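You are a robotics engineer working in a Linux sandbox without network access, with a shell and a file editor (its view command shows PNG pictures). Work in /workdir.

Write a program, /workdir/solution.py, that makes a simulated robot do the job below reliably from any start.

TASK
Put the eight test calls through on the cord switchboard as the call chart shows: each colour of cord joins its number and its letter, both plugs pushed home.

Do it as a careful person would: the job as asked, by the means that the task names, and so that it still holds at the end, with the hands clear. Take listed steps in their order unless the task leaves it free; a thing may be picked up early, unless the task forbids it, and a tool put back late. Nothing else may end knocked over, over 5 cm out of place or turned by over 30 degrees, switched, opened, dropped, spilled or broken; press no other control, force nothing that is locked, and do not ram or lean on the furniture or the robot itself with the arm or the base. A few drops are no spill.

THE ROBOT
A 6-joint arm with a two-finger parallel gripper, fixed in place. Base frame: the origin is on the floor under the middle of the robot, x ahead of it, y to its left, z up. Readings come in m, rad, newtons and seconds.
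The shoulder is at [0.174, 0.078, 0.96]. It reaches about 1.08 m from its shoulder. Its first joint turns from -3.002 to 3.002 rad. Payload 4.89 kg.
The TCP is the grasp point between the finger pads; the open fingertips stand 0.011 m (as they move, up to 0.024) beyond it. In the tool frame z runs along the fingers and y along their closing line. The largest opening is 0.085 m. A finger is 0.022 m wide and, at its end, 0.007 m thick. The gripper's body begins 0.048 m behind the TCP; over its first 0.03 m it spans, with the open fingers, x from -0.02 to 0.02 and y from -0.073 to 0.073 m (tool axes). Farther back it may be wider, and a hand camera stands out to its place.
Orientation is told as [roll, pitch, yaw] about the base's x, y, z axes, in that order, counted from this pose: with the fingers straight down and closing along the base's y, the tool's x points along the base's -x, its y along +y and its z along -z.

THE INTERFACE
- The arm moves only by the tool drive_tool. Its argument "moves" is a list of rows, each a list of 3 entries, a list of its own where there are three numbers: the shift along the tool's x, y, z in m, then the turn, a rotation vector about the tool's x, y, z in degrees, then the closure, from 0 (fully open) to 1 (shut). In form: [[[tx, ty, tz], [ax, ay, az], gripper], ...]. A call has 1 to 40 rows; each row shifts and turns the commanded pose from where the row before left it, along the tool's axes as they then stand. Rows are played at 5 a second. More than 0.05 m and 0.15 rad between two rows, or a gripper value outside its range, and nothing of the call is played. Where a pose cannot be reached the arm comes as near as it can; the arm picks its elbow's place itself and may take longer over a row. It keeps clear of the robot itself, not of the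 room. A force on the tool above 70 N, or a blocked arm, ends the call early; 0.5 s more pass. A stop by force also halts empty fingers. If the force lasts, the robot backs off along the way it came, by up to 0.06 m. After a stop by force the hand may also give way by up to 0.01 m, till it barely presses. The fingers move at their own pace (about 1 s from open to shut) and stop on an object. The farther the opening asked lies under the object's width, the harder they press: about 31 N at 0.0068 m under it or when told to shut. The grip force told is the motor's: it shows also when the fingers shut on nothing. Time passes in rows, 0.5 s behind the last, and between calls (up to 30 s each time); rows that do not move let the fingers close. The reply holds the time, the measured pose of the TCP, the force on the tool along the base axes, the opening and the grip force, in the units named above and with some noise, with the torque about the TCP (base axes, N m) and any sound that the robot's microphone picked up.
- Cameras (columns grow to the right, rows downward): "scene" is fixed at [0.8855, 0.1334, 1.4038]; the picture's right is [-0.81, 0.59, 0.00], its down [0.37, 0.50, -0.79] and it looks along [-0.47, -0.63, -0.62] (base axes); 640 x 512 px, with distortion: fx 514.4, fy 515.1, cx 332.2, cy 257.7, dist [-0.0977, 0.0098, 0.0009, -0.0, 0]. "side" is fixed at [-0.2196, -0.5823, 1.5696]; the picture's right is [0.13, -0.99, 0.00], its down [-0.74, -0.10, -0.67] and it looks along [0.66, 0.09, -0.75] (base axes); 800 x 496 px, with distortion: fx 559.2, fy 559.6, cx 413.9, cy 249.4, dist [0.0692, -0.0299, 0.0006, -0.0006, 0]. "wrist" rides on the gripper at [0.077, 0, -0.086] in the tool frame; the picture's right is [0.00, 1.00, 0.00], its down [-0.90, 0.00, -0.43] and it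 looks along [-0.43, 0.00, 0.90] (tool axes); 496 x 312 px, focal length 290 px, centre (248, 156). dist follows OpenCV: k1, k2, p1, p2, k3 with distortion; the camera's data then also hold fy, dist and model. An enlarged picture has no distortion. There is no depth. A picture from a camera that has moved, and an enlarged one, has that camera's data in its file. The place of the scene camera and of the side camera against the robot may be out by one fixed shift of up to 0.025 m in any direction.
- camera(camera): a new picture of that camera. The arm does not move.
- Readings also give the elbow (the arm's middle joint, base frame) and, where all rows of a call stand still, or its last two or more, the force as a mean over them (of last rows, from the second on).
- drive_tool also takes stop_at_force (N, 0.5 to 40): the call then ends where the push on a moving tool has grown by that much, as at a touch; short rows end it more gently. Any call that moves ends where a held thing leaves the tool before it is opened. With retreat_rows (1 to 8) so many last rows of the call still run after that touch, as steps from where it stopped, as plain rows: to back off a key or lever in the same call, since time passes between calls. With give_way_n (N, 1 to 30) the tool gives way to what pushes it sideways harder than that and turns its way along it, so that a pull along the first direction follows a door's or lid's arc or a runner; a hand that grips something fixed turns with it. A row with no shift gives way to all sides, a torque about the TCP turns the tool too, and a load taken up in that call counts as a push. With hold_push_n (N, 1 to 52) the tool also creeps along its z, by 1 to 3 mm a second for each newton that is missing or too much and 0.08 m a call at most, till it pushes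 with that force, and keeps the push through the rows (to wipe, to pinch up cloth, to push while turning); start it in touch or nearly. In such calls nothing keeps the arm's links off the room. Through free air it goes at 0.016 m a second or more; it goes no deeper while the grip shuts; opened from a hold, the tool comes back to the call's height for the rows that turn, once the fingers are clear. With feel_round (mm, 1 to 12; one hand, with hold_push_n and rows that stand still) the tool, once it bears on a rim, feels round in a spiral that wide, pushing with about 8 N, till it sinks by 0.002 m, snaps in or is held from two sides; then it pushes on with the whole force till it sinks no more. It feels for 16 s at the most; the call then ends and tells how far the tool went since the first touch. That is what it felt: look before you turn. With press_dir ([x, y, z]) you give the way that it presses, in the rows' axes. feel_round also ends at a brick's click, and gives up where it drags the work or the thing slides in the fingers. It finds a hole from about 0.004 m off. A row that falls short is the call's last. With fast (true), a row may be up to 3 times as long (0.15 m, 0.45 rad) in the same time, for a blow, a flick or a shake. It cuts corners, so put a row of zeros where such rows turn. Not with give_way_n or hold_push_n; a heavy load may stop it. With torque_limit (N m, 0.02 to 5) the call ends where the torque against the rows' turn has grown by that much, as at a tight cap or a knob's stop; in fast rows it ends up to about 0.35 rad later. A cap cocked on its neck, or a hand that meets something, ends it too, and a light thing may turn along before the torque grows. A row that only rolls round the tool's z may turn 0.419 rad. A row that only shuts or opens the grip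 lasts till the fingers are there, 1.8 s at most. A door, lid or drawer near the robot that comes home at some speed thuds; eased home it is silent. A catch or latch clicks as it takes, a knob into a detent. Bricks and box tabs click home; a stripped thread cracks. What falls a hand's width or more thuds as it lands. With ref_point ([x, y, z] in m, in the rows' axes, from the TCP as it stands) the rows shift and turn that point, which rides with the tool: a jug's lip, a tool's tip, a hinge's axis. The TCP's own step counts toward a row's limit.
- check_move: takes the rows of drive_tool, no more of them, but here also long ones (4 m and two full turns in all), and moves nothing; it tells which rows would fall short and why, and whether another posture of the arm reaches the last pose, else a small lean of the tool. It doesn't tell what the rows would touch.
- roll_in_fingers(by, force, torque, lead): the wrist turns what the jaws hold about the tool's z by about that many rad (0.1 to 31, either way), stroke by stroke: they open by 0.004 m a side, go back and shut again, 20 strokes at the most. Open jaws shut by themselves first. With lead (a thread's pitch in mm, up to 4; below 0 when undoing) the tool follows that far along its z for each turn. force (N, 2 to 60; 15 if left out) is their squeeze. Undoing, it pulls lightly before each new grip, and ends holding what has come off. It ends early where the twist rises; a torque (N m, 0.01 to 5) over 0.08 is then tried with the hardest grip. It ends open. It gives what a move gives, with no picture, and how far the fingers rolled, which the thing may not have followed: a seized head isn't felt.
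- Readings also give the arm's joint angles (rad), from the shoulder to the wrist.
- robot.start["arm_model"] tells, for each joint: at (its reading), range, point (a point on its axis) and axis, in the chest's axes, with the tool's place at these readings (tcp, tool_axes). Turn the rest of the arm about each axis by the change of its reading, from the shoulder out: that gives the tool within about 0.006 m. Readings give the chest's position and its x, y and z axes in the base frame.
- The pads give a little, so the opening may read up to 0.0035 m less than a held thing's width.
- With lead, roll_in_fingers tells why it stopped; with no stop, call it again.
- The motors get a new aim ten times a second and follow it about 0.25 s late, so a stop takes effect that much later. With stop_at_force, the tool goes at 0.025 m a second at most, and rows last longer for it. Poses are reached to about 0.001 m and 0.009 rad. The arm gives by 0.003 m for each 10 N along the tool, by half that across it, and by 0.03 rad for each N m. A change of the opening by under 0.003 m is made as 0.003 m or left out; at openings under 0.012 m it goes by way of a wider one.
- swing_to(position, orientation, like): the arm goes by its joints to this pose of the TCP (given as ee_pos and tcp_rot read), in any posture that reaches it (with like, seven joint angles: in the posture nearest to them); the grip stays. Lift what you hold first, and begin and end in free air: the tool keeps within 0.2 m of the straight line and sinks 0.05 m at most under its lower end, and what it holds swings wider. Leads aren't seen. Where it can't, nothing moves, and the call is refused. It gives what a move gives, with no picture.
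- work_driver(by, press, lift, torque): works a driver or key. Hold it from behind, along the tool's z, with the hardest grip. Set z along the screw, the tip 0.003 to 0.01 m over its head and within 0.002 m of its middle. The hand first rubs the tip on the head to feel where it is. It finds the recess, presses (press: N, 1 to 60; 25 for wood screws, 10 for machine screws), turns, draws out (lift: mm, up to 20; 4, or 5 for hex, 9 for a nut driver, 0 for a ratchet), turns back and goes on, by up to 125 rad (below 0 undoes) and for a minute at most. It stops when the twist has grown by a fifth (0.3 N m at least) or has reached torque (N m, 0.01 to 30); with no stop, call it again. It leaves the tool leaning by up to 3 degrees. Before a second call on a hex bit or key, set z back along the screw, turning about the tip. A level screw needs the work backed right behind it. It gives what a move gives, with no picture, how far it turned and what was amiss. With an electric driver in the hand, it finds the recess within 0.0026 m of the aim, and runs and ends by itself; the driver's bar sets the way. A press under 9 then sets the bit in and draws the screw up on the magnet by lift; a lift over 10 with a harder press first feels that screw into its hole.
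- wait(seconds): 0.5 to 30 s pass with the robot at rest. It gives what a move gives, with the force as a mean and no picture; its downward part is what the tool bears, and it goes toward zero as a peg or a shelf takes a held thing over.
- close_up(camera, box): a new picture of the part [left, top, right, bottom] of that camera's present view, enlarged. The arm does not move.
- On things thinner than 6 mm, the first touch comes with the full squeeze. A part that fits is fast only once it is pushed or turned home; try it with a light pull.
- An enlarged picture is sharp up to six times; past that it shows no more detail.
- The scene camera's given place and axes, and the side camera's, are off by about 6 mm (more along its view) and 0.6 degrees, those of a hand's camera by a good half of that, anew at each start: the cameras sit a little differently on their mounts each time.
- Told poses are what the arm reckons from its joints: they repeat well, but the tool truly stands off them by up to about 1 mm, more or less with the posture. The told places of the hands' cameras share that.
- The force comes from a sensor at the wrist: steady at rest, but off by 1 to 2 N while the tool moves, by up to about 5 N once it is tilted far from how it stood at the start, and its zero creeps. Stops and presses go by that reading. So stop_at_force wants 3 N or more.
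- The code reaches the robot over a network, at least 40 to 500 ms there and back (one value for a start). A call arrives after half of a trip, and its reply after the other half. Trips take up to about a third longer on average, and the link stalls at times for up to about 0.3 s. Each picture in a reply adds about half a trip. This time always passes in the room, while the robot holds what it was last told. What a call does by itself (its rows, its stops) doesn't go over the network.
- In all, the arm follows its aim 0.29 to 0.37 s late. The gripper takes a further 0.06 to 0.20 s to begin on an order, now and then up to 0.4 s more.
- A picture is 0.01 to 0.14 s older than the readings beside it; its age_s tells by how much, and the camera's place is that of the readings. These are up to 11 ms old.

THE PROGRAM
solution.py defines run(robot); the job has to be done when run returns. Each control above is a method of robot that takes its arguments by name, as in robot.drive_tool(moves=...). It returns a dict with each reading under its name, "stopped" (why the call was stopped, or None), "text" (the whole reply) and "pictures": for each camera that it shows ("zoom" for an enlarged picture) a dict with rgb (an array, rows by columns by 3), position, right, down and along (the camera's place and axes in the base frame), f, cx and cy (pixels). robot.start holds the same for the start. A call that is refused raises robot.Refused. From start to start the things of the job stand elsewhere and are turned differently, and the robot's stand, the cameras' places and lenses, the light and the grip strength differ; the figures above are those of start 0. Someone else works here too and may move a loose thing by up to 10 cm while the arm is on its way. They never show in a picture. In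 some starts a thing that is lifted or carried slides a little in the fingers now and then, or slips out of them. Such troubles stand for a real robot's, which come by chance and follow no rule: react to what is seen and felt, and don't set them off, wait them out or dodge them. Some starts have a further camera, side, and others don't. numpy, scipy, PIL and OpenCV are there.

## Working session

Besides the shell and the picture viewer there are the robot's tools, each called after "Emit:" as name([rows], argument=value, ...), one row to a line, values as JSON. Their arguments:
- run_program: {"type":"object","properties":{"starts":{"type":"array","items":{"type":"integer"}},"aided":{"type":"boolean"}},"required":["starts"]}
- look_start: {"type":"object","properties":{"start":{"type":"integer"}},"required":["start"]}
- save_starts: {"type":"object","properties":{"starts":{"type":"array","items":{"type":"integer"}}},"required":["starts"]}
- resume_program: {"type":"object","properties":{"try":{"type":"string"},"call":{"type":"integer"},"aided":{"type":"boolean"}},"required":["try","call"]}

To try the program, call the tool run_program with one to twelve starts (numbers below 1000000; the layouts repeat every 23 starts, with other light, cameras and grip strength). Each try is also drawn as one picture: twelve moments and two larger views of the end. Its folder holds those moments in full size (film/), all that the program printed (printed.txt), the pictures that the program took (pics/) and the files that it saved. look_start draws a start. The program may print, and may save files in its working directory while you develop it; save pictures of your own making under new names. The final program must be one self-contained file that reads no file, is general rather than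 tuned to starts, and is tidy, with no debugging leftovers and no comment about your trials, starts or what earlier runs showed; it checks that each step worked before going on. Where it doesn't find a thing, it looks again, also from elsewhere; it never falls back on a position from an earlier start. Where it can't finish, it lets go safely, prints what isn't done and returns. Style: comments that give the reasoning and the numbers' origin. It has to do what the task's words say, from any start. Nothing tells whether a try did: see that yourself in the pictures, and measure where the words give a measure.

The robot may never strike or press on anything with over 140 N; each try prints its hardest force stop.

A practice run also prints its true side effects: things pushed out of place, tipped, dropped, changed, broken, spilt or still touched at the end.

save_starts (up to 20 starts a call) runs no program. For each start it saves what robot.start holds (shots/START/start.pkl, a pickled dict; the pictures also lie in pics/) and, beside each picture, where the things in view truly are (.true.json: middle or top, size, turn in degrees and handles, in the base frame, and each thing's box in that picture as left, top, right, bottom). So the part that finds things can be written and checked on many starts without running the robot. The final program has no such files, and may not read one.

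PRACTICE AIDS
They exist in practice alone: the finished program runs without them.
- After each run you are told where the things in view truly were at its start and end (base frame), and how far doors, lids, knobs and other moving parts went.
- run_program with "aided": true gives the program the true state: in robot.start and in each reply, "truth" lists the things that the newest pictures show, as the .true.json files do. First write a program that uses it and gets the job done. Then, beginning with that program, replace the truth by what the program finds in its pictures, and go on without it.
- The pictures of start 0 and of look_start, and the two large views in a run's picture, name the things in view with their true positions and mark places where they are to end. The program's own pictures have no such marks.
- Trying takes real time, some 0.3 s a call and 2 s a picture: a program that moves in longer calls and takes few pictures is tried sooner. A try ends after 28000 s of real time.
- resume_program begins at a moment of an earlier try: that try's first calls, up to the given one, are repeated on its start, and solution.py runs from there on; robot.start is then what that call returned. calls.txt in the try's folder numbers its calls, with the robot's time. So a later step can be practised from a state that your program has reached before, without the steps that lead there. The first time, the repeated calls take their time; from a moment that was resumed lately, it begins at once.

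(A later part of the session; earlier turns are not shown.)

View /workdir/dev/m0.png

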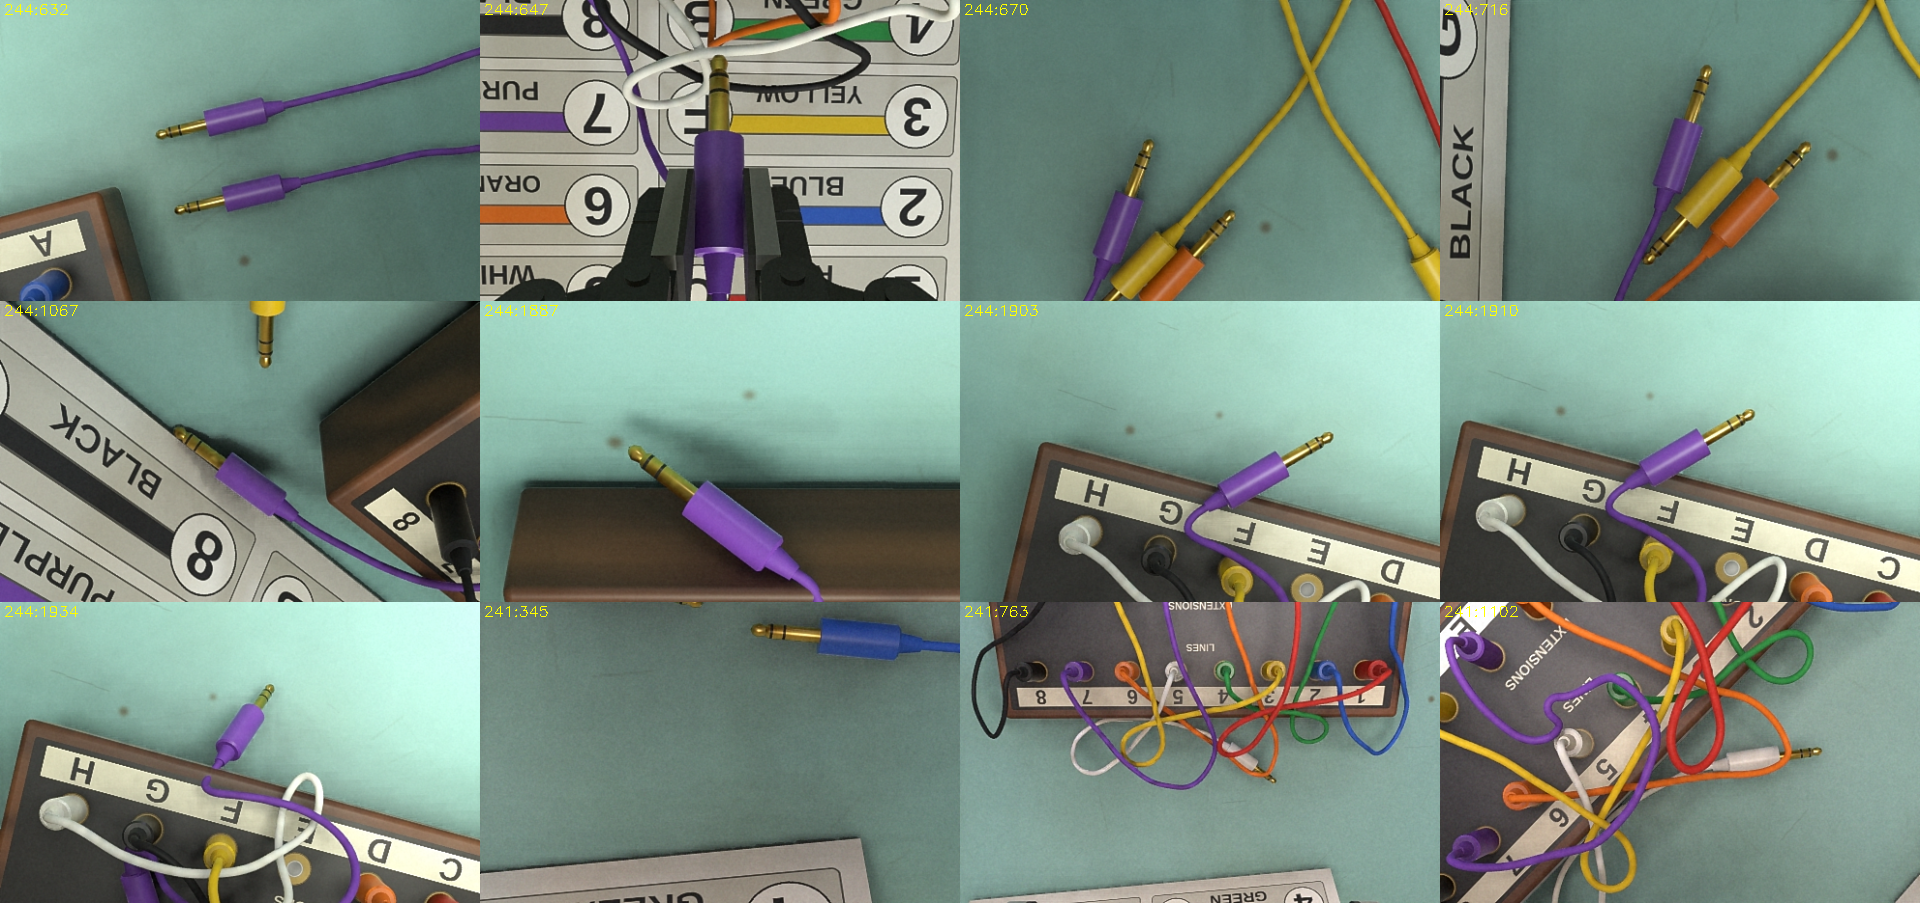

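```bash
cd /workdir/runs; for s in 241 242 243 244 245 246 247 248 249 250 232 237; do echo "== $s"; sort 042_start$s/printed.txt | uniq -c | sort -rn | head -8; done
```

```text
== 241
     11 Looking again: no loose white plug in sight.
      2 Looking again: the plug left the fingers or its cord was caught.
      2 Looking again: the fingers came down on something.
      1 All eight calls are put through.
== 242
      1 Looking again: no loose green plug in sight.
      1 All eight calls are put through.
== 243
      1 All eight calls are put through.
== 244
      9 Looking again: the plug left the fingers or its cord was caught.
      2 Looking again: the fingers did not close on the plug alone.
      1 Not done: purple 7-E.
      1 Looking again: no way to take hold of a yellow plug.
      1 Looking again: no way to take hold of a purple plug.
      1 Looking again: no loose purple plug in sight.
== 245
      1 All eight calls are put through.
== 246
      1 All eight calls are put through.
== 247
      1 All eight calls are put through.
== 248
      1 Looking again: the fingers came down on something.
      1 All eight calls are put through.
== 249
      1 All eight calls are put through.
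== 250
      1 All eight calls are put through.
== 232
      1 All eight calls are put through.
== 237
      1 Looking again: the fingers did not close on the plug alone.
      1 Looking again: no loose orange plug in sight.
      1 All eight calls are put through.
```

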